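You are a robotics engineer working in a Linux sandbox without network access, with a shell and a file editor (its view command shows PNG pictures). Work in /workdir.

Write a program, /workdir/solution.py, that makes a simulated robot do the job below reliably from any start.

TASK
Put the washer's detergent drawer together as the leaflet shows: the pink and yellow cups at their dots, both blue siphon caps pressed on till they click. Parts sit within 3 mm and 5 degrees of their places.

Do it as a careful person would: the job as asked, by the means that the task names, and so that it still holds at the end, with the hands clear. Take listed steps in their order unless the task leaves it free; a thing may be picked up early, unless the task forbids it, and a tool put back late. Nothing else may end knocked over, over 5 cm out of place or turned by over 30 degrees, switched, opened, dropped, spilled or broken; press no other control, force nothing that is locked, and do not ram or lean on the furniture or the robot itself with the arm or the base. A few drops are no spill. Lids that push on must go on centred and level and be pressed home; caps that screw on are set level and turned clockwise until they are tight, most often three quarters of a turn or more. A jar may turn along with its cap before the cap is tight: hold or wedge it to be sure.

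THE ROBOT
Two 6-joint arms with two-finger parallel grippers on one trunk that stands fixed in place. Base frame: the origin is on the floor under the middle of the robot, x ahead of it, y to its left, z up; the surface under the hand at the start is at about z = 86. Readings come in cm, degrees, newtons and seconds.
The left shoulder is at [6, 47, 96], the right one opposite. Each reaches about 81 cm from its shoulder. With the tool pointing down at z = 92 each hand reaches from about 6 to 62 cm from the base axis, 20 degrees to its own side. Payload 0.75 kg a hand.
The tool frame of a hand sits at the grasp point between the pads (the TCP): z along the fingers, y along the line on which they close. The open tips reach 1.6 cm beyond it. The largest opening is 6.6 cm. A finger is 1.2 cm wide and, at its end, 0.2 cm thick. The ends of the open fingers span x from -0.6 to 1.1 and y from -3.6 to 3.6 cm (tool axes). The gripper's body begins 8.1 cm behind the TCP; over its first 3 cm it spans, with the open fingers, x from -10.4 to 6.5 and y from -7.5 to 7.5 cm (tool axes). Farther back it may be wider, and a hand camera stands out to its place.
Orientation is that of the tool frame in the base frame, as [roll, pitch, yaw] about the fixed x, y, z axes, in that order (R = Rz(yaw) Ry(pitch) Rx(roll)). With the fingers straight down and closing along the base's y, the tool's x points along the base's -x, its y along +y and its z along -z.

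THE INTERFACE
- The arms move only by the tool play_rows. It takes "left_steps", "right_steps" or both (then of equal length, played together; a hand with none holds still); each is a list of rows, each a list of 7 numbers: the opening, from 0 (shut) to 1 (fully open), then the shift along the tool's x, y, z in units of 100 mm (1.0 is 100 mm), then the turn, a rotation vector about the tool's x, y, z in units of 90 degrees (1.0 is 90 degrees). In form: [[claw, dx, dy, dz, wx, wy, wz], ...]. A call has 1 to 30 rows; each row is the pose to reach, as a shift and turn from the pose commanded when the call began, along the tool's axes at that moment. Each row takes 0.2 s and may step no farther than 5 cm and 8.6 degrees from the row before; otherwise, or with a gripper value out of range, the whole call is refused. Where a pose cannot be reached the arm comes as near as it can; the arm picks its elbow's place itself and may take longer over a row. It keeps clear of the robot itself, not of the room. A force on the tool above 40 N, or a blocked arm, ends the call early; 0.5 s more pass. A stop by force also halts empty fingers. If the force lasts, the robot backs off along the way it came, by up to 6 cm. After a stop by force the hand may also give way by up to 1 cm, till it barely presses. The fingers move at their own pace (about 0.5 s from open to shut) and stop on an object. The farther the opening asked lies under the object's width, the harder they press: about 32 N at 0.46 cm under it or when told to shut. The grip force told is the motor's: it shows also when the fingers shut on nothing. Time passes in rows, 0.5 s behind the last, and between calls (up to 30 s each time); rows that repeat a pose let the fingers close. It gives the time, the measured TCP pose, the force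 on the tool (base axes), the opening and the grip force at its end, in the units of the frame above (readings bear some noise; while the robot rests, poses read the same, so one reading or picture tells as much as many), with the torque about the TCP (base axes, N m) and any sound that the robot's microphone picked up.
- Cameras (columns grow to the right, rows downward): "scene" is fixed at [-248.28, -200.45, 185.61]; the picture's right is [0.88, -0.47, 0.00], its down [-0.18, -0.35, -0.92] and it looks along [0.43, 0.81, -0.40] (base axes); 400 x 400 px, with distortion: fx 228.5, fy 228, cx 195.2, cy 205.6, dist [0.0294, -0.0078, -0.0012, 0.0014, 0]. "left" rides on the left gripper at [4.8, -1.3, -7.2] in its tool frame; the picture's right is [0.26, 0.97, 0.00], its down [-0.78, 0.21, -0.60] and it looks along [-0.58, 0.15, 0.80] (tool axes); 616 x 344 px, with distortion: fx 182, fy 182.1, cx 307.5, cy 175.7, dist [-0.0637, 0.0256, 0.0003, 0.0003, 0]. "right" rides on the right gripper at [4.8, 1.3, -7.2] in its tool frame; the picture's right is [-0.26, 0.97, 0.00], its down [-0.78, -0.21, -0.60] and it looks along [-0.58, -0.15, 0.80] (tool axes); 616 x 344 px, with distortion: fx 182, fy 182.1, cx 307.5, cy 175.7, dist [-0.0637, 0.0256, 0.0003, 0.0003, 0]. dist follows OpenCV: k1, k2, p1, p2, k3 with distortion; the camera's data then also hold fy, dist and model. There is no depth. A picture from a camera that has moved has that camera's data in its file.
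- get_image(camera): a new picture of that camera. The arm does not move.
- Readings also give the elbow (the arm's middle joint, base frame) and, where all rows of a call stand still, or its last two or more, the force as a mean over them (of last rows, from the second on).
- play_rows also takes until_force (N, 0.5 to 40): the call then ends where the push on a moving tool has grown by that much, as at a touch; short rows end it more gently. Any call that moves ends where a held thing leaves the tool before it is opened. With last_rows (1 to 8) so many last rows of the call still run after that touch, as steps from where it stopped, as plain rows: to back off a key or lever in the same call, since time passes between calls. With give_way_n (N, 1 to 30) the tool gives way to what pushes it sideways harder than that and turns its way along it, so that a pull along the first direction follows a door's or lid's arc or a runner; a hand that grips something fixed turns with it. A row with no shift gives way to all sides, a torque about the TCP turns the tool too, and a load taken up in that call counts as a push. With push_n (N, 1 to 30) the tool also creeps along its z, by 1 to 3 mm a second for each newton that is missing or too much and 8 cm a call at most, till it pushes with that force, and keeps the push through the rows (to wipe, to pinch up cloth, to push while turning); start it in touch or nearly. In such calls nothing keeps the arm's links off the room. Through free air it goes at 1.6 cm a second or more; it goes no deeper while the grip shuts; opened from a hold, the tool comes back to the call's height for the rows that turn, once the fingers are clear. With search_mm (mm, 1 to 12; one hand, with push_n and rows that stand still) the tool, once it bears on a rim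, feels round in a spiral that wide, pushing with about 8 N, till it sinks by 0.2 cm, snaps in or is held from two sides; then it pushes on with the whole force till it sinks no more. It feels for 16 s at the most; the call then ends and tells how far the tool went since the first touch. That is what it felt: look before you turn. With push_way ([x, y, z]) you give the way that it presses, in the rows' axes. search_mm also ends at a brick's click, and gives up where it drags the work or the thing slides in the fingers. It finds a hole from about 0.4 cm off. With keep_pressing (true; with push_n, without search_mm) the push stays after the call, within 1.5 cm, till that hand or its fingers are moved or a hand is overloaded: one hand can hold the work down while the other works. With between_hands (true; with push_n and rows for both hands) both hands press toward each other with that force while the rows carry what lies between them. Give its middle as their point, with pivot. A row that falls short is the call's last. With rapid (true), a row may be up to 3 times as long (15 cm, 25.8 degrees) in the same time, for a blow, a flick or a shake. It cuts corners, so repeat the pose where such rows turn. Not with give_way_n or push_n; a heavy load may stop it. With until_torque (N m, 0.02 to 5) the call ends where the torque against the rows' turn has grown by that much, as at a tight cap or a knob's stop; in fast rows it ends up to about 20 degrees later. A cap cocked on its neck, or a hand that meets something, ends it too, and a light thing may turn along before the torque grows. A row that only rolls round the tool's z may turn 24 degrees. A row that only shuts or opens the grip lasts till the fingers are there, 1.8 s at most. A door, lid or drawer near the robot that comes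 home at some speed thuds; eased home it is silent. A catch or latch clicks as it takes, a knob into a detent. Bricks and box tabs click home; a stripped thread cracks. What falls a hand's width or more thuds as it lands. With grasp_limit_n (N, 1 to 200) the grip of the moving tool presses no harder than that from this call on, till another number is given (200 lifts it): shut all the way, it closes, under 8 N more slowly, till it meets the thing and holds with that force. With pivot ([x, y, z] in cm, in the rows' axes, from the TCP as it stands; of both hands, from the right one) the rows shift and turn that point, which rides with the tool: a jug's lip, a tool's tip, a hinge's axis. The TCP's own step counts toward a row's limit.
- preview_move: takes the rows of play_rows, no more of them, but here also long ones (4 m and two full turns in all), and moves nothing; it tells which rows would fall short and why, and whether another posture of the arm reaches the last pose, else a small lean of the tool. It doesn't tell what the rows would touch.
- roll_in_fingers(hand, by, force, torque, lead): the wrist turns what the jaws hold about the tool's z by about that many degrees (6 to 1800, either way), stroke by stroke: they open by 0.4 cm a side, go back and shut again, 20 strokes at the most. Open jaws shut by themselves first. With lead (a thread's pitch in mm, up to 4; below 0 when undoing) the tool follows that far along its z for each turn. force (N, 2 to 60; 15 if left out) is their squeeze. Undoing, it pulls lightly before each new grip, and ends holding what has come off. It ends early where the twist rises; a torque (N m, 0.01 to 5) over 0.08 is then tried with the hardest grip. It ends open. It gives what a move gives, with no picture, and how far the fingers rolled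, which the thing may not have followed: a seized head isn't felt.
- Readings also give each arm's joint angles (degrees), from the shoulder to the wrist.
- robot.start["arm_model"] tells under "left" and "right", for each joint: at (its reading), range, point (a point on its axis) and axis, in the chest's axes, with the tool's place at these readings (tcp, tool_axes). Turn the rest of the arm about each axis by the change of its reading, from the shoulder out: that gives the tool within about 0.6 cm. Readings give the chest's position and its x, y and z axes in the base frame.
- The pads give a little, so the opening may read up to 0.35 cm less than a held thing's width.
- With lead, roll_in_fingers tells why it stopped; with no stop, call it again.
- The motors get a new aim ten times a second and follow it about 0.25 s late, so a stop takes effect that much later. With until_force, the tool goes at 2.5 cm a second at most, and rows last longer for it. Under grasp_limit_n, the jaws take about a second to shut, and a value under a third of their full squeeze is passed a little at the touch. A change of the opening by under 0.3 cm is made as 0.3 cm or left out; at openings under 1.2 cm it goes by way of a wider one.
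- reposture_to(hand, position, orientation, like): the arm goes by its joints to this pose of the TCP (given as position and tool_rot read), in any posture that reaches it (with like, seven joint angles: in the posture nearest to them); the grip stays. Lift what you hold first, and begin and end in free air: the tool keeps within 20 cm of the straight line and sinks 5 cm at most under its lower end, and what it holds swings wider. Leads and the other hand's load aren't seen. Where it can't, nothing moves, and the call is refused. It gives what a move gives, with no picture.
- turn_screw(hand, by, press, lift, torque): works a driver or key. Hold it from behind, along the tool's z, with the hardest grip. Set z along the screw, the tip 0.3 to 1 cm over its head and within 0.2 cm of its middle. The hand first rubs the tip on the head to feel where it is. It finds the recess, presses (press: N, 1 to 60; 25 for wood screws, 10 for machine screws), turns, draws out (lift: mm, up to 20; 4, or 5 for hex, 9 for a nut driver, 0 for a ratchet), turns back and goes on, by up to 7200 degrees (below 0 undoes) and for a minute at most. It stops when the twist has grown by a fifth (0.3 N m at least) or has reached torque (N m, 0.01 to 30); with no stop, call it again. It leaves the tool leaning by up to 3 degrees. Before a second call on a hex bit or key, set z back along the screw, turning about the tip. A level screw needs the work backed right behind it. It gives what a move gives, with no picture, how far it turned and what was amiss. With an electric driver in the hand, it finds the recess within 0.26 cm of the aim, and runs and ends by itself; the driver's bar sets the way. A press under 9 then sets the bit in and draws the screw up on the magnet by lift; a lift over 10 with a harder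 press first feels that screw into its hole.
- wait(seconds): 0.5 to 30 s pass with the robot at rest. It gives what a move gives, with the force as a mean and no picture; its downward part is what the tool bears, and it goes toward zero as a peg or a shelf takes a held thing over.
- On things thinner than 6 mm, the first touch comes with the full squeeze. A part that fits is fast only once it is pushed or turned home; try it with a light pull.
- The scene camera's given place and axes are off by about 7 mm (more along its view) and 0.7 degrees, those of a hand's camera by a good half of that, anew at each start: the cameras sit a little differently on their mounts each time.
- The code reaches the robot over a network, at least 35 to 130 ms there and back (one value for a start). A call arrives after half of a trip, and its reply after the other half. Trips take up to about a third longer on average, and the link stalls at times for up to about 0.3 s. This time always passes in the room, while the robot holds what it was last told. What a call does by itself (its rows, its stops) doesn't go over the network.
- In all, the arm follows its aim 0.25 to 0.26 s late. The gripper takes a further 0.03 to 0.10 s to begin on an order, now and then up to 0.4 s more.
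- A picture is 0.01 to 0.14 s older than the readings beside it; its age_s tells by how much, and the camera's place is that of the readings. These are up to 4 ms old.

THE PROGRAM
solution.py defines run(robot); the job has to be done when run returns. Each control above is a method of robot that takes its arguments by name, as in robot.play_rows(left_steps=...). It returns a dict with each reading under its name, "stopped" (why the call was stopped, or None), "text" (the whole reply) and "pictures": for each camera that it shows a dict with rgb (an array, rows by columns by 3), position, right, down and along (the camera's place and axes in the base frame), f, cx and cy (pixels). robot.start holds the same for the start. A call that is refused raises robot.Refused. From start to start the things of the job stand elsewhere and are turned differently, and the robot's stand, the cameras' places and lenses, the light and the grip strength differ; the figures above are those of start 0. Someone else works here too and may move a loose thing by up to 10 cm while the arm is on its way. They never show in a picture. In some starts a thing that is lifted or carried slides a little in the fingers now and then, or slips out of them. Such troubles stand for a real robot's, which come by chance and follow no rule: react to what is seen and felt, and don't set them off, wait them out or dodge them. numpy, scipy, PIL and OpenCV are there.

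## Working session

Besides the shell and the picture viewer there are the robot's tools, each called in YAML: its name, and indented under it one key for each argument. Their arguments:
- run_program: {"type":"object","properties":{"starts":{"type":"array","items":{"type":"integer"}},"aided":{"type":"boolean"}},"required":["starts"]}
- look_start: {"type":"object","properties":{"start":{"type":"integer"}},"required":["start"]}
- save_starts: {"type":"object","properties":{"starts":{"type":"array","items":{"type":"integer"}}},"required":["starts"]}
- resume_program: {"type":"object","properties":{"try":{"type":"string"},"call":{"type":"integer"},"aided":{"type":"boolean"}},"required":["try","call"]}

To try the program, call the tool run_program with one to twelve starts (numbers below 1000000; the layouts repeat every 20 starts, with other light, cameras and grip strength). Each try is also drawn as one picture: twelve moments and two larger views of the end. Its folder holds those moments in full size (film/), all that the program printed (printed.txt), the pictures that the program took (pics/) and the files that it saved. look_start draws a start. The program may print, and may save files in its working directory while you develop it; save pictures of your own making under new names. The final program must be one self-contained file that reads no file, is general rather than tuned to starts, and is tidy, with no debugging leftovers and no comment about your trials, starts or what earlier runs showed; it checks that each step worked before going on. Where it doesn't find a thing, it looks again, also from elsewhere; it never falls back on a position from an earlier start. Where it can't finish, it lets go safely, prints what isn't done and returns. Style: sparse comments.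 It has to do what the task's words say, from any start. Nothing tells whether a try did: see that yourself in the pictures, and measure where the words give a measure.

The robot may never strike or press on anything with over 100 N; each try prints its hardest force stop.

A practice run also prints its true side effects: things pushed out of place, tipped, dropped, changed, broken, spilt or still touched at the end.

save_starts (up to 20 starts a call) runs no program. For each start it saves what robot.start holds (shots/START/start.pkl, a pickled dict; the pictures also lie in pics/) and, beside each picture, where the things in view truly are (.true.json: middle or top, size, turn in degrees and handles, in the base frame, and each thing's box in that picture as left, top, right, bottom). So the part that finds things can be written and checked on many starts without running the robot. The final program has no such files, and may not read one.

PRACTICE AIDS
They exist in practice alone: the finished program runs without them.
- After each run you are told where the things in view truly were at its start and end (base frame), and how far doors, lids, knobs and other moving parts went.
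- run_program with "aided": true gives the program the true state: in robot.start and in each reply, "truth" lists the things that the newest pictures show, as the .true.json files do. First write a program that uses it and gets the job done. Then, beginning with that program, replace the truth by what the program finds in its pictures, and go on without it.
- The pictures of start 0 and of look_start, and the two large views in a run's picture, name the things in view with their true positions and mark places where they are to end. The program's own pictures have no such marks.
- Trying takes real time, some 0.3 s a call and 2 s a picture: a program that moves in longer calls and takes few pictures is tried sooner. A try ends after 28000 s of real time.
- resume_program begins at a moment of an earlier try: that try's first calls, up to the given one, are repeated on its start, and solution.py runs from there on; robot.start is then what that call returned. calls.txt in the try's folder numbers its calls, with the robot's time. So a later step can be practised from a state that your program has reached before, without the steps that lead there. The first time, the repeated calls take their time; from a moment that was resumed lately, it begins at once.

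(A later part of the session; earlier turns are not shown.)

run_program:
  starts: [40,41,42,43,44,45,46,47,48,49,50,52]
  aided: true

```text
start 40: the program ran to its end; ended at 499 s after 326 calls; force stops 0; side effects: none; picture: runs/020_start40/film.png
truly, at the start (base frame, cm): detergent drawer shell middle [48.5, 22.5, 88.6], turned 88.0 degrees; softener cup middle [34.9, 24.5, 87.7], turned 176.0 degrees; bleach cup middle [33.2, 16.6, 87.7], turned -88.0 degrees; liquid gate middle [36.2, -11.6, 89.4], turned -114.0 degrees; strainer plate middle [34.4, -15.8, 89.4], turned -114.0 degrees; cup cover middle [52.3, -8.6, 87.2], turned -95.0 degrees; front panel middle [44.2, -10.3, 89.5], turned 2.0 degrees; siphon cap middle [32.1, 9.7, 86.9], turned -28.0 degrees; siphon cap middle [36.7, -0.5, 86.9], turned -27.0 degrees; drying block middle [35.3, -13.7, 86.8], turned -114.0 degrees; detergent drawer leaflet middle [43.4, -43.7, 99.3], turned -90.0 degrees; bath thermometer middle [60.0, 30.6, 86.8], turned -90.0 degrees; denture middle [63.8, 12.2, 86.7], turned -75.0 degrees; brush head middle [73.8, 20.0, 107.5], turned to -0.0 degrees (shut 0.0, open 360.0); battery tester middle [62.0, -1.0, 87.9], turned -90.0 degrees
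truly, at the end (base frame, cm): detergent drawer shell middle [32.8, 5.2, 88.6], turned 91.0 degrees; softener cup middle [30.1, -1.0, 88.1], turned -89.0 degrees; bleach cup middle [30.0, 6.0, 88.1], turned -89.0 degrees; liquid gate middle [35.8, 3.8, 89.4], turned -89.0 degrees; strainer plate middle [29.7, 14.4, 89.3], turned -89.0 degrees; cup cover middle [30.0, 2.6, 91.7], turned -89.0 degrees; front panel middle [33.1, -6.6, 89.5], turned 91.0 degrees; siphon cap middle [30.1, -1.0, 89.0], turned 61.0 degrees; siphon cap middle [30.0, 6.0, 89.0], turned 8.0 degrees; detergent drawer leaflet middle [43.4, -43.7, 99.3], turned -90.0 degrees; drying block middle [35.0, -13.8, 86.8], turned -114.0 degrees
truly, parts that move: brush head turns from 0 (shut) to 360 (open) degrees: -0 at the start, -0 to -0 on the way, -0 at the end; top middle right bench drawer slides from 0 (shut) to 368 (open) mm: 0 at the start, 0 to 0 on the way, 0 at the end; thermometer button slides from 0 (shut) to 4 (open) mm: -0 at the start, -0 to -0 on the way, -0 at the end; top middle left bench drawer slides from 0 (shut) to 368 (open) mm: 0 at the start, 0 to 0 on the way, 0 at the end; toothbrush button slides from 0 (shut) to 4 (open) mm: -0 at the start, -0 to -0 on the way, -0 at the end; humidifier dial turns from 0 (shut) to 90 (open) degrees: 0 at the start, 0 to 0 on the way, 0 at the end; top right bench drawer slides from 0 (shut) to 368 (open) mm: 0 at the start, 0 to 0 on the way, 0 at the end
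All parts are fitted.

start 41: the program ran to its end; ended at 569 s after 352 calls; force stops 0; side effects: none; picture: runs/020_start41/film.png
truly, at the start (base frame, cm): detergent drawer shell middle [42.5, 22.5, 88.6], turned -95.0 degrees; softener cup middle [40.3, 40.2, 87.7], turned -72.0 degrees; bleach cup middle [28.8, 28.1, 87.7], turned -85.0 degrees; liquid gate middle [32.0, 2.3, 89.4], turned -91.0 degrees; strainer plate middle [31.9, -2.3, 89.4], turned -91.0 degrees; cup cover middle [45.2, 0.8, 87.2], turned -95.0 degrees; front panel middle [38.3, -3.4, 89.5], turned 0.0 degrees; siphon cap middle [26.4, 14.9, 86.9], turned -122.0 degrees; siphon cap middle [24.1, 7.1, 86.9], turned -16.0 degrees; drying block middle [32.0, 0.0, 86.8], turned -91.0 degrees; detergent drawer leaflet middle [39.1, -34.0, 99.3], turned -91.0 degrees; battery tester middle [57.0, 9.0, 87.9], turned -90.0 degrees; bath thermometer middle [55.0, 40.6, 86.8], turned -90.0 degrees; brush head middle [68.8, 30.0, 107.5], turned to -0.0 degrees (shut 0.0, open 360.0); denture middle [58.8, 22.2, 86.7], turned -75.0 degrees; wet hairbrush middle [56.0, -20.1, 87.6], turned -84.0 degrees
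truly, at the end (base frame, cm): detergent drawer shell middle [41.6, 22.9, 88.6], turned -95.0 degrees; softener cup middle [44.9, 28.9, 88.1], turned -95.0 degrees; bleach cup middle [44.3, 21.8, 88.1], turned -95.0 degrees; liquid gate middle [38.7, 24.8, 89.4], turned -95.0 degrees; strainer plate middle [43.6, 13.4, 89.3], turned 85.0 degrees; cup cover middle [44.6, 25.3, 91.7], turned 85.0 degrees; front panel middle [42.6, 34.6, 89.5], turned -95.0 degrees; siphon cap middle [44.3, 21.8, 89.0], turned -109.0 degrees; siphon cap middle [44.9, 28.9, 89.0], turned -123.0 degrees; detergent drawer leaflet middle [39.1, -34.0, 99.3], turned -91.0 degrees; water jug middle [58.6, 55.2, 94.0], turned -150.0 degrees
truly, parts that move: brush head turns from 0 (shut) to 360 (open) degrees: -0 at the start, -0 to -0 on the way, -0 at the end; thermometer button slides from 0 (shut) to 4 (open) mm: -0 at the start, -0 to -0 on the way, -0 at the end; top middle right bench drawer slides from 0 (shut) to 368 (open) mm: 0 at the start, 0 to 0 on the way, 0 at the end; toothbrush button slides from 0 (shut) to 4 (open) mm: -0 at the start, -0 to -0 on the way, -0 at the end; top middle left bench drawer slides from 0 (shut) to 368 (open) mm: 0 at the start, 0 to 0 on the way, 0 at the end; top right bench drawer slides from 0 (shut) to 368 (open) mm: 0 at the start, 0 to 0 on the way, 0 at the end; next dose button slides from 0 (shut) to 4 (open) mm: -0 at the start, -0 to -0 on the way, -0 at the end
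All parts are fitted.

start 42: the program ran to its end; ended at 788 s after 437 calls; force stops 0; side effects: none; picture: runs/020_start42/film.png
truly, at the start (base frame, cm): detergent drawer shell middle [52.3, 13.3, 88.6], turned -91.0 degrees; softener cup middle [39.0, 27.0, 87.7], turned 128.0 degrees; bleach cup middle [39.0, 10.5, 87.7], turned -90.0 degrees; liquid gate middle [39.2, -9.7, 89.4], turned -85.0 degrees; strainer plate middle [39.6, -14.2, 89.4], turned -85.0 degrees; cup cover middle [56.6, -8.8, 87.2], turned -89.0 degrees; front panel middle [48.4, -11.1, 89.5], turned -8.0 degrees; siphon cap middle [35.5, 1.9, 86.9], turned -120.0 degrees; drying block middle [39.4, -12.0, 86.8], turned -85.0 degrees; detergent drawer leaflet middle [48.4, -43.7, 99.3], turned -90.0 degrees
truly, at the end (base frame, cm): detergent drawer shell middle [44.7, 3.0, 88.6], turned -161.0 degrees; softener cup middle [51.4, 2.3, 88.1], turned 19.0 degrees; bleach cup middle [44.8, 0.0, 88.1], turned -161.0 degrees; liquid gate middle [45.2, 6.3, 89.4], turned -161.0 degrees; strainer plate middle [36.9, -2.7, 89.4], turned -161.0 degrees; cup cover middle [48.1, 1.2, 91.7], turned -161.0 degrees; front panel middle [55.8, 6.7, 89.5], turned -161.0 degrees; siphon cap middle [51.4, 2.3, 89.0], turned 142.0 degrees; siphon cap middle [44.8, 0.0, 89.0], turned 178.0 degrees; detergent drawer leaflet middle [48.4, -43.7, 99.3], turned -90.0 degrees; drying block middle [39.3, -12.0, 86.8], turned -86.0 degrees
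truly, parts that move: top middle right bench drawer slides from 0 (shut) to 368 (open) mm: 0 at the start, 0 to 0 on the way, 0 at the end; toothbrush button slides from 0 (shut) to 4 (open) mm: -0 at the start, -0 to -0 on the way, -0 at the end; top middle left bench drawer slides from 0 (shut) to 368 (open) mm: 0 at the start, 0 to 0 on the way, 0 at the end; brush head turns from 0 (shut) to 360 (open) degrees: -0 at the start, -0 to -0 on the way, -0 at the end; thermometer button slides from 0 (shut) to 4 (open) mm: -0 at the start, -0 to -0 on the way, -0 at the end; top right bench drawer slides from 0 (shut) to 368 (open) mm: 0 at the start, 0 to 0 on the way, 0 at the end; next dose button slides from 0 (shut) to 4 (open) mm: -0 at the start, -0 to -0 on the way, -0 at the end
All parts are fitted.

start 43: the program ran to its end; ended at 644 s after 381 calls; force stops 0; side effects: none; picture: runs/020_start43/film.png
truly, at the start (base frame, cm): detergent drawer shell middle [43.2, 16.2, 88.6], turned -101.0 degrees; softener cup middle [27.5, 30.0, 87.7], turned 29.0 degrees; bleach cup middle [28.9, 19.0, 87.7], turned 61.0 degrees; liquid gate middle [31.5, -12.1, 89.4], turned -104.0 degrees; strainer plate middle [30.4, -16.6, 89.4], turned -104.0 degrees; cup cover middle [44.4, -12.0, 87.2], turned -91.0 degrees; front panel middle [37.9, -5.1, 89.5], turned 1.0 degrees; siphon cap middle [27.3, 4.0, 86.9], turned -110.0 degrees; siphon cap middle [28.7, -4.8, 86.9], turned 147.0 degrees; drying block middle [30.9, -14.4, 86.8], turned -104.0 degrees; bath thermometer middle [55.0, 30.6, 86.8], turned -90.0 degrees; battery tester middle [57.0, -1.0, 87.9], turned -90.0 degrees; denture middle [58.8, 12.2, 86.7], turned -75.0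 degrees; brush head middle [68.8, 20.0, 107.5], turned to -0.0 degrees (shut 0.0, open 360.0); detergent drawer leaflet middle [39.4, -43.3, 99.3], turned -91.0 degrees; top middle right bench drawer middle [44.0, 8.4, 71.1], slid to 0.0 (shut 0.0, open 36.8)
truly, at the end (base frame, cm): detergent drawer shell middle [30.7, 14.1, 88.6], turned -82.0 degrees; softener cup middle [32.6, 20.6, 88.1], turned 98.0 degrees; bleach cup middle [33.7, 13.7, 88.1], turned 98.0 degrees; liquid gate middle [27.5, 15.3, 89.4], turned -82.0 degrees; strainer plate middle [34.5, 8.2, 91.5], turned 84.0 degrees; cup cover middle [33.2, 17.2, 91.7], turned 98.0 degrees; front panel middle [29.1, 25.7, 89.5], turned -82.0 degrees; siphon cap middle [33.7, 13.7, 89.0], turned 71.0 degrees; siphon cap middle [32.6, 20.6, 89.0], turned -97.0 degrees; detergent drawer leaflet middle [39.4, -43.3, 99.3], turned -91.0 degrees; drying block middle [30.9, -14.3, 86.8], turned -103.0 degrees; water jug middle [58.6, 45.2, 94.0], turned -150.0 degrees
truly, parts that move: brush head turns from 0 (shut) to 360 (open) degrees: -0 at the start, -0 to -0 on the way, -0 at the end; top middle right bench drawer slides from 0 (shut) to 368 (open) mm: 0 at the start, 0 to 0 on the way, 0 at the end; thermometer button slides from 0 (shut) to 4 (open) mm: -0 at the start, -0 to -0 on the way, -0 at the end; top middle left bench drawer slides from 0 (shut) to 368 (open) mm: 0 at the start, 0 to 0 on the way, 0 at the end; toothbrush button slides from 0 (shut) to 4 (open) mm: -0 at the start, -0 to -0 on the way, -0 at the end; top right bench drawer slides from 0 (shut) to 368 (open) mm: 0 at the start, 0 to 0 on the way, 0 at the end; next dose button slides from 0 (shut) to 4 (open) mm: -0 at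 the start, -0 to -0 on the way, -0 at the end
All parts are fitted.

start 44: the program ran to its end; ended at 810 s after 432 calls; force stops 0; side effects: none; picture: runs/020_start44/film.png
truly, at the start (base frame, cm): detergent drawer shell middle [53.8, 10.1, 88.6], turned -97.0 degrees; softener cup middle [38.2, 27.3, 87.7], turned -115.0 degrees; bleach cup middle [40.6, 15.7, 87.7], turned -108.0 degrees; liquid gate middle [45.0, -10.2, 89.4], turned -94.0 degrees; strainer plate middle [44.7, -14.8, 89.4], turned -94.0 degrees; front panel middle [43.7, -4.9, 89.5], turned -88.0 degrees; siphon cap middle [40.0, 8.5, 86.9], turned -72.0 degrees; siphon cap middle [39.9, 0.5, 87.8], turned -109.0 degrees; detergent drawer leaflet middle [48.9, -41.7, 99.3], turned -91.0 degrees; drying block middle [44.9, -12.5, 86.8], turned -94.0 degrees; bath thermometer middle [65.0, 30.6, 86.8], turned -90.0 degrees; denture middle [68.8, 12.2, 86.7], turned -75.0 degrees; top middle right bench drawer middle [54.0, 8.4, 71.1], slid to 0.0 (shut 0.0, open 36.8)
truly, at the end (base frame, cm): detergent drawer shell middle [49.4, 9.7, 88.6], turned -150.0 degrees; softener cup middle [56.2, 10.2, 88.1], turned -150.0 degrees; bleach cup middle [50.1, 6.8, 88.1], turned -150.0 degrees; liquid gate middle [49.3, 13.0, 89.4], turned 30.0 degrees; strainer plate middle [42.9, 2.6, 89.3], turned 30.0 degrees; cup cover middle [53.1, 8.4, 91.7], turned -150.0 degrees; front panel middle [59.6, 15.5, 89.5], turned -150.0 degrees; siphon cap middle [50.1, 6.8, 89.0], turned -58.0 degrees; siphon cap middle [56.2, 10.2, 89.0], turned -30.0 degrees; detergent drawer leaflet middle [48.9, -41.7, 99.3], turned -91.0 degrees; drying block middle [44.9, -12.5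, 86.8], turned -94.0 degrees
truly, parts that move: top middle right bench drawer slides from 0 (shut) to 368 (open) mm: 0 at the start, 0 to 0 on the way, 0 at the end; top middle left bench drawer slides from 0 (shut) to 368 (open) mm: 0 at the start, 0 to 0 on the way, 0 at the end; brush head turns from 0 (shut) to 360 (open) degrees: -0 at the start, -0 to -0 on the way, -0 at the end; thermometer button slides from 0 (shut) to 4 (open) mm: -0 at the start, -0 to -0 on the way, -0 at the end; toothbrush button slides from 0 (shut) to 4 (open) mm: -0 at the start, -0 to -0 on the way, -0 at the end; humidifier dial turns from 0 (shut) to 90 (open) degrees: 0 at the start, 0 to 0 on the way, 0 at the end; top right bench drawer slides from 0 (shut) to 368 (open) mm: 0 at the start, 0 to 0 on the way, 0 at the end
All parts are fitted.

start 45: the program ran to its end; ended at 473 s after 308 calls; force stops 0; side effects: none; picture: runs/020_start45/film.png
truly, at the start (base frame, cm): detergent drawer shell middle [41.0, 13.0, 88.6], turned -89.0 degrees; softener cup middle [29.0, 24.1, 87.7], turned -95.0 degrees; bleach cup middle [29.4, 14.1, 87.7], turned -88.0 degrees; liquid gate middle [31.1, -6.1, 89.4], turned -110.0 degrees; strainer plate middle [29.5, -10.4, 89.4], turned -110.0 degrees; cup cover middle [51.0, -12.5, 87.2], turned 0.0 degrees; front panel middle [39.7, -12.0, 89.5], turned 4.0 degrees; siphon cap middle [31.5, 8.3, 87.8], turned -75.0 degrees; siphon cap middle [25.1, 6.4, 86.9], turned -107.0 degrees; drying block middle [30.3, -8.2, 86.8], turned -110.0 degrees; bath thermometer middle [55.0, 30.6, 86.8], turned -90.0 degrees; brush head middle [68.8, 20.0, 107.5], turned to -0.0 degrees (shut 0.0, open 360.0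); denture middle [58.8, 12.2, 86.7], turned -75.0 degrees; water jug middle [58.6, 45.2, 94.0], turned -150.0 degrees; battery tester middle [57.0, -1.0, 87.9], turned -90.0 degrees; electric toothbrush middle [70.0, 20.0, 97.2], turned -90.0 degrees
truly, at the end (base frame, cm): detergent drawer shell middle [34.1, 3.7, 88.6], turned 0.0 degrees; softener cup middle [28.0, 6.5, 88.1], turned 0.0 degrees; bleach cup middle [35.0, 6.5, 88.1], turned 0.0 degrees; liquid gate middle [32.6, 0.7, 89.4], turned -180.0 degrees; strainer plate middle [43.4, 6.5, 89.3], turned 0.0 degrees; cup cover middle [31.5, 6.5, 91.7], turned -180.0 degrees; front panel middle [22.4, 3.5, 89.5], turned 0.0 degrees; siphon cap middle [28.0, 6.5, 89.0], turned 30.0 degrees; detergent drawer leaflet middle [38.4, -43.7, 99.3], turned -90.0 degrees; water jug middle [58.6, 45.2, 94.0], turned -150.0 degrees; thermometer button middle [55.0, 26.2, 87.9], slid to -0.0 (shut 0.0, open 0.4); bath thermometer middle [55.0, 30.6, 86.8], turned -90.0 degrees; drying block middle [30.3, -8.2, 86.8], turned -110.0 degrees; wet hairbrush middle [56.0, -30.1, 87.6], turned -84.0 degrees
truly, parts that move: brush head turns from 0 (shut) to 360 (open) degrees: -0 at the start, -0 to -0 on the way, -0 at the end; top middle right bench drawer slides from 0 (shut) to 368 (open) mm: 0 at the start, 0 to 0 on the way, 0 at the end; thermometer button slides from 0 (shut) to 4 (open) mm: -0 at the start, -0 to -0 on the way, -0 at the end; toothbrush button slides from 0 (shut) to 4 (open) mm: -0 at the start, -0 to -0 on the way, -0 at the end; top right bench drawer slides from 0 (shut) to 368 (open) mm: 0 at the start, 0 to 0 on the way, 0 at the end
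All parts are fitted.

start 46: the program ran to its end; ended at 679 s after 420 calls; force stops 0; side effects: none; picture: runs/020_start46/film.png
truly, at the start (base frame, cm): detergent drawer shell middle [47.1, 7.8, 88.6], turned -86.0 degrees; softener cup middle [45.7, 24.7, 87.7], turned -101.0 degrees; bleach cup middle [35.8, 6.5, 87.7], turned 9.0 degrees; liquid gate middle [34.0, -18.1, 89.4], turned -79.0 degrees; strainer plate middle [34.9, -22.6, 89.4], turned -79.0 degrees; cup cover middle [51.0, -14.7, 87.2], turned -89.0 degrees; front panel middle [42.9, -15.9, 89.5], turned -11.0 degrees; siphon cap middle [37.6, -6.6, 86.9], turned 92.0 degrees; siphon cap middle [31.9, -3.9, 86.9], turned 62.0 degrees; drying block middle [34.5, -20.3, 86.8], turned -79.0 degrees; bath thermometer middle [60.0, 25.6, 86.8], turned -90.0 degrees; denture middle [63.8, 7.2, 86.7], turned -75.0 degrees; top middle right bench drawer middle [49.0, 3.4, 71.1], slid to 0.0 (shut 0.0, open 36.8); battery tester middle [62.0, -6.0, 87.9], turned -90.0 degrees; detergent drawer leaflet middle [42.7, -49.0, 99.3], turned -90.0 degrees
truly, at the end (base frame, cm): detergent drawer shell middle [40.5, 3.6, 88.6], turned -29.0 degrees; softener cup middle [36.5, 9.1, 88.1], turned -29.0 degrees; bleach cup middle [42.6, 5.7, 88.1], turned 151.0 degrees; strainer plate middle [50.0, 1.6, 89.3], turned -29.0 degrees; cup cover middle [39.7, 7.4, 91.7], turned -29.0 degrees; front panel middle [30.3, 9.3, 89.5], turned -29.0 degrees; siphon cap middle [36.5, 9.1, 89.0], turned -54.0 degrees; siphon cap middle [42.6, 5.7, 89.0], turned -74.0 degrees; detergent drawer leaflet middle [42.7, -49.0, 99.3], turned -90.0 degrees; drying block middle [34.5,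 -20.3, 86.8], turned -79.0 degrees
truly, parts that move: top middle right bench drawer slides from 0 (shut) to 368 (open) mm: 0 at the start, 0 to 0 on the way, 0 at the end; thermometer button slides from 0 (shut) to 4 (open) mm: -0 at the start, -0 to -0 on the way, -0 at the end; toothbrush button slides from 0 (shut) to 4 (open) mm: -0 at the start, -0 to -0 on the way, -0 at the end; brush head turns from 0 (shut) to 360 (open) degrees: -0 at the start, -0 to -0 on the way, -0 at the end; top right bench drawer slides from 0 (shut) to 368 (open) mm: 0 at the start, 0 to 0 on the way, 0 at the end
All parts are fitted.

start 47: the program ran to its end; ended at 643 s after 402 calls; force stops 0; side effects: none; picture: runs/020_start47/film.png
truly, at the start (base frame, cm): detergent drawer shell middle [44.0, 8.2, 88.6], turned 90.0 degrees; softener cup middle [43.3, 24.2, 87.7], turned -81.0 degrees; bleach cup middle [30.9, 8.8, 87.7], turned -106.0 degrees; liquid gate middle [29.0, -9.9, 89.4], turned -91.0 degrees; strainer plate middle [28.9, -14.5, 89.4], turned -91.0 degrees; cup cover middle [45.7, -17.5, 87.2], turned -90.0 degrees; front panel middle [38.5, -13.8, 89.5], turned 9.0 degrees; siphon cap middle [33.3, -1.6, 86.9], turned -61.0 degrees; siphon cap middle [27.2, -1.4, 86.9], turned 44.0 degrees; drying block middle [28.9, -12.2, 86.8], turned -91.0 degrees; detergent drawer leaflet middle [37.9, -48.3, 99.3], turned -89.0 degrees; battery tester middle [57.0, -6.0, 87.9], turned -90.0 degrees; denture middle [58.8, 7.2, 86.7], turned -75.0 degrees; bath thermometer middle [55.0, 25.6, 86.8], turned -90.0 degrees; wet hairbrush middle [56.0, -35.1, 87.6], turned -84.0 degrees; dosing cup middle [64.0, -23.0, 88.0], turned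 -90.0 degrees
truly, at the end (base frame, cm): detergent drawer shell middle [43.8, 7.8, 88.6], turned 91.0 degrees; bleach cup middle [41.0, 8.7, 88.1], turned -89.0 degrees; liquid gate middle [46.8, 10.0, 86.9], turned -90.0 degrees; strainer plate middle [40.8, 19.6, 89.6], turned -89.0 degrees; cup cover middle [41.0, 5.2, 91.7], turned 91.0 degrees; front panel middle [43.9, -3.9, 89.5], turned 91.0 degrees; siphon cap middle [41.0, 8.7, 89.0], turned 45.0 degrees; detergent drawer leaflet middle [37.9, -48.3, 99.3], turned -89.0 degrees; drying block middle [28.9, -12.1, 86.8], turned -91.0 degrees; water jug middle [58.6, 40.2, 94.0], turned -150.0 degrees; bath thermometer middle [55.0, 25.6, 86.8], turned -90.0 degrees
truly, parts that move: brush head turns from 0 (shut) to 360 (open) degrees: -0 at the start, -0 to -0 on the way, -0 at the end; top middle right bench drawer slides from 0 (shut) to 368 (open) mm: 0 at the start, 0 to 0 on the way, 0 at the end; thermometer button slides from 0 (shut) to 4 (open) mm: -0 at the start, -0 to -0 on the way, -0 at the end; toothbrush button slides from 0 (shut) to 4 (open) mm: -0 at the start, -0 to -0 on the way, -0 at the end; next dose button slides from 0 (shut) to 4 (open) mm: -0 at the start, -0 to -0 on the way, -0 at the end; top right bench drawer slides from 0 (shut) to 368 (open) mm: 0 at the start, 0 to 0 on the way, 0 at the end
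The gate could not be seen in its seat.
All parts are fitted.

start 48: the program ran to its end; ended at 586 s after 347 calls; force stops 0; side effects: none; picture: runs/020_start48/film.png
truly, at the start (base frame, cm): detergent drawer shell middle [43.2, 8.5, 88.6], turned -98.0 degrees; softener cup middle [30.6, 21.7, 87.7], turned -113.0 degrees; bleach cup middle [30.8, 11.1, 87.7], turned -93.0 degrees; liquid gate middle [30.1, -16.3, 89.4], turned -82.0 degrees; strainer plate middle [30.7, -20.8, 89.4], turned -82.0 degrees; cup cover middle [46.3, -15.5, 87.2], turned -91.0 degrees; front panel middle [39.1, -13.5, 89.5], turned 1.0 degrees; siphon cap middle [27.5, -3.8, 86.9], turned -17.0 degrees; siphon cap middle [27.4, 1.3, 86.9], turned 79.0 degrees; drying block middle [30.4, -18.5, 86.8], turned -82.0 degrees; battery tester middle [57.0, -6.0, 87.9], turned -90.0 degrees; bath thermometer middle [55.0, 25.6, 86.8], turned -90.0 degrees; denture middle [58.8, 7.2, 86.7], turned -75.0 degrees; detergent drawer leaflet middle [38.9, -48.6, 99.3], turned -93.0 degrees; top middle right bench drawer middle [44.0, 3.4, 71.1], slid to 0.0 (shut 0.0, open 36.8); brush head middle [68.8, 15.0, 107.5], turned to -0.0 degrees (shut 0.0, open 360.0)
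truly, at the end (base frame, cm): detergent drawer shell middle [34.5, 6.0, 88.6], turned -8.0 degrees; softener cup middle [28.8, 9.8, 88.1], turned -9.0 degrees; bleach cup middle [35.8, 8.7, 88.1], turned -8.0 degrees; liquid gate middle [32.5, 3.3, 89.4], turned -8.0 degrees; strainer plate middle [44.1, 7.5, 89.3], turned -8.0 degrees; cup cover middle [32.3, 9.3, 91.7], turned -8.0 degrees; front panel middle [22.9, 7.7, 89.5], turned -8.0 degrees; siphon cap middle [28.8, 9.8, 89.0], turned 145.0 degrees; siphon cap middle [35.8, 8.7, 89.0], turned -63.0 degrees; detergent drawer leaflet middle [38.9, -48.6, 99.3], turned -93.0 degrees; drying block middle [30.4, -18.6, 86.8], turned -82.0 degrees; water jug middle [58.6, 40.2, 94.0], turned -150.0 degrees; wet hairbrush middle [56.0, -35.1, 87.6], turned -84.0 degrees; bath thermometer middle [55.0, 25.6, 86.8], turned -90.0 degrees
truly, parts that move: top middle right bench drawer slides from 0 (shut) to 368 (open) mm: 0 at the start, 0 to 0 on the way, 0 at the end; brush head turns from 0 (shut) to 360 (open) degrees: -0 at the start, -0 to -0 on the way, -0 at the end; thermometer button slides from 0 (shut) to 4 (open) mm: -0 at the start, -0 to -0 on the way, -0 at the end; toothbrush button slides from 0 (shut) to 4 (open) mm: -0 at the start, -0 to -0 on the way, -0 at the end; top middle left bench drawer slides from 0 (shut) to 368 (open) mm: 0 at the start, 0 to 0 on the way, 0 at the end; top right bench drawer slides from 0 (shut) to 368 (open) mm: 0 at the start, 0 to 0 on the way, 0 at the end
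All parts are fitted.

start 49: the program ran to its end; ended at 600 s after 401 calls; force stops 0; side effects: none; picture: runs/020_start49/film.png
truly, at the start (base frame, cm): detergent drawer shell middle [43.2, 9.5, 88.6], turned -99.0 degrees; softener cup middle [28.0, 23.3, 87.7], turned -139.0 degrees; bleach cup middle [28.1, 12.1, 87.7], turned -83.0 degrees; liquid gate middle [30.8, -12.5, 89.4], turned -78.0 degrees; strainer plate middle [31.8, -17.0, 89.4], turned -78.0 degrees; cup cover middle [45.7, -12.5, 87.2], turned -90.0 degrees; front panel middle [39.7, -13.1, 89.5], turned 0.0 degrees; siphon cap middle [30.2, 1.7, 86.9], turned -108.0 degrees; siphon cap middle [29.9, -5.1, 86.9], turned 129.0 degrees; drying block middle [31.3, -14.7, 86.8], turned -78.0 degrees; detergent drawer leaflet middle [38.4, -43.7, 99.3], turned -90.0 degrees; denture middle [58.8, 12.2, 86.7], turned -75.0 degrees; battery tester middle [57.0, -1.0, 87.9], turned -90.0 degrees; bath thermometer middle [55.0, 30.6, 86.8], turned -90.0 degrees; top middle right bench drawer middle [44.0, 8.4, 71.1], slid to 0.0 (shut 0.0, open 36.8); wet hairbrush middle [56.0, -30.1, 87.6], turned -84.0 degrees
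truly, at the end (base frame, cm): detergent drawer shell middle [35.5, 5.6, 88.6], turned 14.0 degrees; softener cup middle [28.8, 6.9, 88.1], turned 14.0 degrees; liquid gate middle [34.8, 2.3, 89.4], turned 14.0 degrees; cup cover middle [32.3, 7.8, 91.7], turned 14.0 degrees; front panel middle [24.1, 2.8, 89.5], turned 14.0 degrees; siphon cap middle [28.8, 6.9, 89.0], turned -113.0 degrees; detergent drawer leaflet middle [38.4, -43.7, 99.3], turned -90.0 degrees; drying block middle [31.4, -14.7, 86.8], turned -78.0 degrees; water jug middle [58.6, 45.2, 94.0], turned -150.0 degrees; wet hairbrush middle [56.0, -30.1, 87.6], turned -84.0 degrees; bath thermometer middle [55.0, 30.6, 86.8], turned -90.0 degrees
truly, parts that move: top middle right bench drawer slides from 0 (shut) to 368 (open) mm: 0 at the start, 0 to 0 on the way, 0 at the end; brush head turns from 0 (shut) to 360 (open) degrees: -0 at the start, -0 to -0 on the way, -0 at the end; thermometer button slides from 0 (shut) to 4 (open) mm: -0 at the start, -0 to -0 on the way, -0 at the end; top middle left bench drawer slides from 0 (shut) to 368 (open) mm: 0 at the start, 0 to 0 on the way, 0 at the end; toothbrush button slides from 0 (shut) to 4 (open) mm: -0 at the start, -0 to -0 on the way, -0 at the end; top right bench drawer slides from 0 (shut) to 368 (open) mm: 0 at the start, 0 to 0 on the way, 0 at the end
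All parts are fitted.

start 50: the program ran to its end; ended at 562 s after 364 calls; force stops 0; side effects: none; picture: runs/020_start50/film.png
truly, at the start (base frame, cm): detergent drawer shell middle [43.7, 13.0, 88.6], turned -89.0 degrees; softener cup middle [32.7, 25.6, 87.7], turned -83.0 degrees; bleach cup middle [30.5, 14.9, 87.7], turned -61.0 degrees; liquid gate middle [30.4, -9.1, 89.4], turned -74.0 degrees; strainer plate middle [31.7, -13.5, 89.4], turned -74.0 degrees; cup cover middle [46.0, -11.0, 87.2], turned -87.0 degrees; front panel middle [38.2, -12.6, 89.5], turned -1.0 degrees; siphon cap middle [29.3, 2.2, 86.9], turned -30.0 degrees; siphon cap middle [32.3, -3.1, 86.9], turned -162.0 degrees; drying block middle [31.1, -11.3, 86.8], turned -74.0 degrees; bath thermometer middle [55.0, 30.6, 86.8], turned -90.0 degrees; denture middle [58.8, 12.2, 86.7], turned -75.0 degrees; battery tester middle [57.0, -1.0, 87.9], turned -90.0 degrees; brush head middle [68.8, 20.0, 107.5], turned to -0.0 degrees (shut 0.0, open 360.0); detergent drawer leaflet middle [36.8, -43.6, 99.3], turned -87.0 degrees; top middle right bench drawer middle [44.0, 8.4, 71.1], slid to 0.0 (shut 0.0, open 36.8)
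truly, at the end (base frame, cm): detergent drawer shell middle [34.8, 7.5, 88.6], turned 45.0 degrees; softener cup middle [28.4, 5.1, 88.1], turned 45.0 degrees; bleach cup middle [33.3, 10.1, 88.1], turned -135.0 degrees; liquid gate middle [35.8, 4.3, 89.4], turned -135.0 degrees; strainer plate middle [39.2, 16.0, 89.3], turned 45.0 degrees; cup cover middle [30.9, 7.7, 91.7], turned 45.0 degrees; front panel middle [26.5, -1.0, 89.5], turned 45.0 degrees; siphon cap middle [28.4, 5.1, 89.0], turned -95.0 degrees; detergent drawer leaflet middle [36.8, -43.6, 99.3], turned -87.0 degrees; drying block middle [31.0, -11.3, 86.8], turned -74.0 degrees; water jug middle [58.6, 45.2, 94.0], turned -150.0 degrees; thermometer button middle [55.0, 26.2, 87.9], slid to -0.0 (shut 0.0, open 0.4); bath thermometer middle [55.0, 30.6, 86.8], turned -90.0 degrees; wet hairbrush middle [56.0, -30.1, 87.6], turned -84.0 degrees
truly, parts that move: brush head turns from 0 (shut) to 360 (open) degrees: -0 at the start, -0 to -0 on the way, -0 at the end; top middle right bench drawer slides from 0 (shut) to 368 (open) mm: 0 at the start, 0 to 0 on the way, 0 at the end; thermometer button slides from 0 (shut) to 4 (open) mm: -0 at the start, -0 to -0 on the way, -0 at the end; toothbrush button slides from 0 (shut) to 4 (open) mm: -0 at the start, -0 to -0 on the way, -0 at the end; top right bench drawer slides from 0 (shut) to 368 (open) mm: 0 at the start, 0 to 0 on the way, 0 at the end
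All parts are fitted.

start 52: the program ran to its end; ended at 651 s after 389 calls; force stops 0; side effects: none; picture: runs/020_start52/film.png
truly, at the start (base frame, cm): detergent drawer shell middle [47.5, 12.0, 88.6], turned -91.0 degrees; softener cup middle [35.4, 29.4, 87.7], turned -120.0 degrees; bleach cup middle [35.0, 14.1, 87.7], turned -72.0 degrees; liquid gate middle [36.2, -11.7, 89.4], turned -89.0 degrees; strainer plate middle [36.3, -16.3, 89.4], turned -89.0 degrees; cup cover middle [50.7, -12.5, 87.2], turned -90.0 degrees; front panel middle [44.0, -11.8, 89.5], turned -6.0 degrees; siphon cap middle [34.6, 6.8, 86.9], turned 127.0 degrees; siphon cap middle [36.8, -3.0, 86.9], turned 6.0 degrees; drying block middle [36.3, -14.0, 86.8], turned -89.0 degrees; detergent drawer leaflet middle [43.4, -43.7, 99.3], turned -90.0 degrees; battery tester middle [62.0, -1.0, 87.9], turned -90.0 degrees; thermometer button middle [60.0, 26.2, 87.9], slid to -0.0 (shut 0.0, open 0.4); denture middle [63.8, 12.2, 86.7], turned -75.0 degrees; top middle right bench drawer middle [49.0, 8.4, 71.1], slid to 0.0 (shut 0.0, open 36.8); bath thermometer middle [60.0, 30.6, 86.8], turned -90.0 degrees
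truly, at the end (base frame, cm): detergent drawer shell middle [39.1, 5.7, 88.6], turned 47.0 degrees; bleach cup middle [37.6, 8.2, 88.1], turned 47.0 degrees; strainer plate middle [43.4, 14.4, 89.3], turned 46.0 degrees; cup cover middle [35.2, 5.8, 91.7], turned 47.0 degrees; front panel middle [31.1, -3.0, 89.5], turned 47.0 degrees; siphon cap middle [37.6, 8.2, 89.0], turned -24.0 degrees; detergent drawer leaflet middle [43.4, -43.7, 99.3], turned -90.0 degrees; drying block middle [36.3, -13.9, 86.8], turned -89.0 degrees
truly, parts that move: thermometer button slides from 0 (shut) to 4 (open) mm: -0 at the start, -0 to -0 on the way, -0 at the end; top middle right bench drawer slides from 0 (shut) to 368 (open) mm: 0 at the start, 0 to 0 on the way, 0 at the end; top middle left bench drawer slides from 0 (shut) to 368 (open) mm: 0 at the start, 0 to 0 on the way, 0 at the end; toothbrush button slides from 0 (shut) to 4 (open) mm: -0 at the start, -0 to -0 on the way, -0 at the end; brush head turns from 0 (shut) to 360 (open) degrees: -0 at the start, -0 to -0 on the way, -0 at the end; top right bench drawer slides from 0 (shut) to 368 (open) mm: 0 at the start, 0 to 0 on the way, 0 at the end
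All parts are fitted.
```

```bash
cd /workdir; ls src dev; wc -l src/*.py; ls runs | tail -15; cat dev/p4.txt | tail -30
```

```text
dev:
ana.py
base.py
build.sh
bundle.py
c1.py
c2.py
c3.py
c4.py
c5.py
d1.py
d2.py
d3.py
d4.py
d5.py
d6.py
e1.py
e2.py
e3.py
e4.py
edit.py
fing.pkl
fing.py
fing2.py
g1.py
g2.py
geo.py
harness.py
last.py
lay.py
lib.py
m0.png
m1.png
m1.py
m2.png
m2.py
m3.png
m3.py
m4.png
m4.py
m5.py
m6.py
meas.py
mont.py
moved.py
mv.py
n.sh
o1.py
p1.py
p2.py
p3.py
p4.py
p4.txt
p5.py
q1.py
q2.py
q3.py
q4.py
q5.py
q6.py
q7.py
q8.py
q9.py
rel.py
replay.py
res.py
rp1.txt
s1.py
sc.py
sh.pkl
sh2.pkl
sol_014.py
t1.py
t1.txt
t10.py
t11.py
t12.py
t2.py
t3.py
t4.py
t5.py
t6.py
t7.py
t8.py
t9.py
tr.py
v.png
v2.png
v3.png
x1.py
x2.py
x3.py
x4.py
zoom.py

src:
a_math.py
b_kin.py
c_shape.py
d_view.py
e_hand.py
f_parts.py
g_belief.py
h_arm.py
i_plan.py
j_find.py
k_world.py
l_crew.py
m_plan.py
n_hands.py
o_job.py
   82 src/a_math.py
   53 src/b_kin.py
   82 src/c_shape.py
  171 src/d_view.py
   28 src/e_hand.py
  112 src/f_parts.py
   92 src/g_belief.py
  198 src/h_arm.py
  170 src/i_plan.py
  106 src/j_find.py
  119 src/k_world.py
  122 src/l_crew.py
  148 src/m_plan.py
  176 src/n_hands.py
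  192 src/o_job.py
 1851 total
019_start38
019_start39
019_start51
020_start40
020_start41
020_start42
020_start43
020_start44
020_start45
020_start46
020_start47
020_start48
020_start49
020_start50
020_start52
 0 |pi l0.4/0 |ye l0.4/0 |ca [ca l4 -55] l0.0/0 |ca [ca l4 55] l0.0/0 |co [sh l0 35,8,87] r4.8/15 |ga r2.4/25 |st [sh l0 36,5,87] r8.4/40 |pa r0.3/5 t47
 1 |pi l0.4/0 |ye l0.4/0 |ca [ca l4 -55] l0.0/0 |ca [ca l4 -55] l0.0/0 |co l1.9/20 |ga l0.1/5 |st l0.5/10 |pa l3.4/25 t36
 2 |pi l1.0/15 |ye l2.0/20 |ca [ca l4 -55] l0.6/10 |ca [ca l7 65] l1.1/20 |co [co r4 -20] l1.5/20 |ga l3.9/35 |st [sh l0 45,8,-131] r1.1/20 |pa [sh l0 46,4,-179] [sh l0 45,4,-173] [pa r1 10] [sh l0 41,11,93] r3.9/15 t856
 3 |pi l0.4/0 |ye l0.5/5 |ca [ca l4 60] l0.0/0 |ca [ca r0 -90] [ca l4 -55] l0.1/0 |co [co r0 0] l0.1/0 |ga l4.0/30 |st r5.7/35 |pa l3.7/25 t756
 4 |pi l1.7/20 |ye [sh l0 50,24,-30] l0.5/0 |ca [ca l4 -55] l0.0/0 |ca l0.7/20 |co [co r3 25] l0.1/0 |ga [sh l1 45,6,-5] r2.4/30 |st [sh l1 45,12,-60] [sh l0 42,10,-90] r3.1/30 |pa l7.2/40 t195
 5 |pi l0.4/0 |ye l0.5/5 |ca l0.0/0 |ca [ca l4 -55] l0.1/0 |co [sh l1 40,8,45] r3.3/25 |ga l1.2/20 |st l2.8/30 |pa r0.5/5 t88
 6 |pi l0.7/10 |ye l2.1/20 |ca [ca r0 -90] [ca l4 -55] l0.3/10 |ca [ca r5 -55] l1.1/20 |co [co r0 10] l1.4/20 |ga [sh l0 36,3,-93] r1.2/20 |st r0.2/5 |pa [sh l0 41,6,-6] r1.1/20 t281
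 7 |pi l1.7/10 |ye l0.5/5 |ca [ca l4 -55] l0.7/10 |ca [ca r5 -55] l0.1/0 |co r5.4/30 |ga l1.9/25 |st l3.6/30 |pa r1.6/20 t85
 8 |pi l0.5/5 |ye l1.0/15 |ca [ca r4 50] l0.2/10 |ca [ca r4 -55] l0.5/10 |co [sh l0 31,6,-92] r4.3/25 |ga r1.3/20 |st r0.1/5 |pa [sh l1 37,9,43] r0.3/5 t85
 9 |pi l0.5/5 |ye l0.9/10 |ca [ca l4 -55] l0.2/0 |ca [ca r0 -90] [ca r4 50] l0.5/10 |co [co r0 0] l0.6/10 |ga l2.5/30 |st r2.5/25 |pa [sh l0 36,5,5] r0.5/5 t263
10 |pi l0.4/0 |ye l0.6/5 |ca [ca l4 55] l0.0/0 |ca [ca r0 90e] [ca l4 -55] l0.2/10 |co [co r1 10] l0.3/5 |ga l1.6/25 |st l3.2/30 |pa [pa r0 10] l0.2/0 t150
11 |pi l0.4/0 |ye l0.6/5 |ca [ca l4 55] l0.0/0 |ca [ca l4 -55] l0.2/10 |co [co r3 -20] l5.3/35 |ga l0.8/15 |st l2.3/25 |pa [pa r1 5] l0.4/10 t70
12 |pi l0.6/5 |ye l1.1/15 |ca [ca l0 90e] [ca l4 -55] l0.2/10 |ca [ca l4 50] l0.9/20 |co [co r1 10] l0.8/15 |ga l4.2/35 |st [sh l0 42,8,-124] r1.2/10 |pa [sh l0 39,9,101] r2.5/5 t75
13 |pi l0.7/10 |ye l1.1/15 |ca [ca l4 -55] l0.2/10 |ca [ca r4 50] l0.6/10 |co [sh l0 36,4,-109] r3.0/25 |ga r1.5/20 |st r0.4/5 |pa [sh l1 37,3,-3] r0.3/10 t39
14 |pi l1.3/15 |ye [sh l0 46,5,-94] l2.9/20 |ca [ca l0 -90] [ca l4 -55] l0.6/10 |ca [ca r0 -90] [ca l4 -55] l1.4/20 |co [sh l1 40,2,-7] r3.8/20 |ga r0.7/15 |st [sh r0 40,-3,-9] r2.8/30 |pa r0.1/5 t146
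15 |pi l0.4/0 |ye l0.5/5 |ca l0.0/0 |ca [ca l0 90e] [ca l4 -50] l0.1/0 |co [co r6 25] l0.1/0 |ga l3.7/30 |st [sh l0 39,12,-140] r2.9/25 |pa l4.4/35 t69
16 |pi l0.4/0 |ye l0.4/0 |ca l0.0/0 |ca [ca l7 -55] l0.0/0 |co [co r0 5] l0.2/0 |ga l3.4/30 |st [sh l0 35,8,-77] r1.2/20 |pa l5.1/35 t27
```

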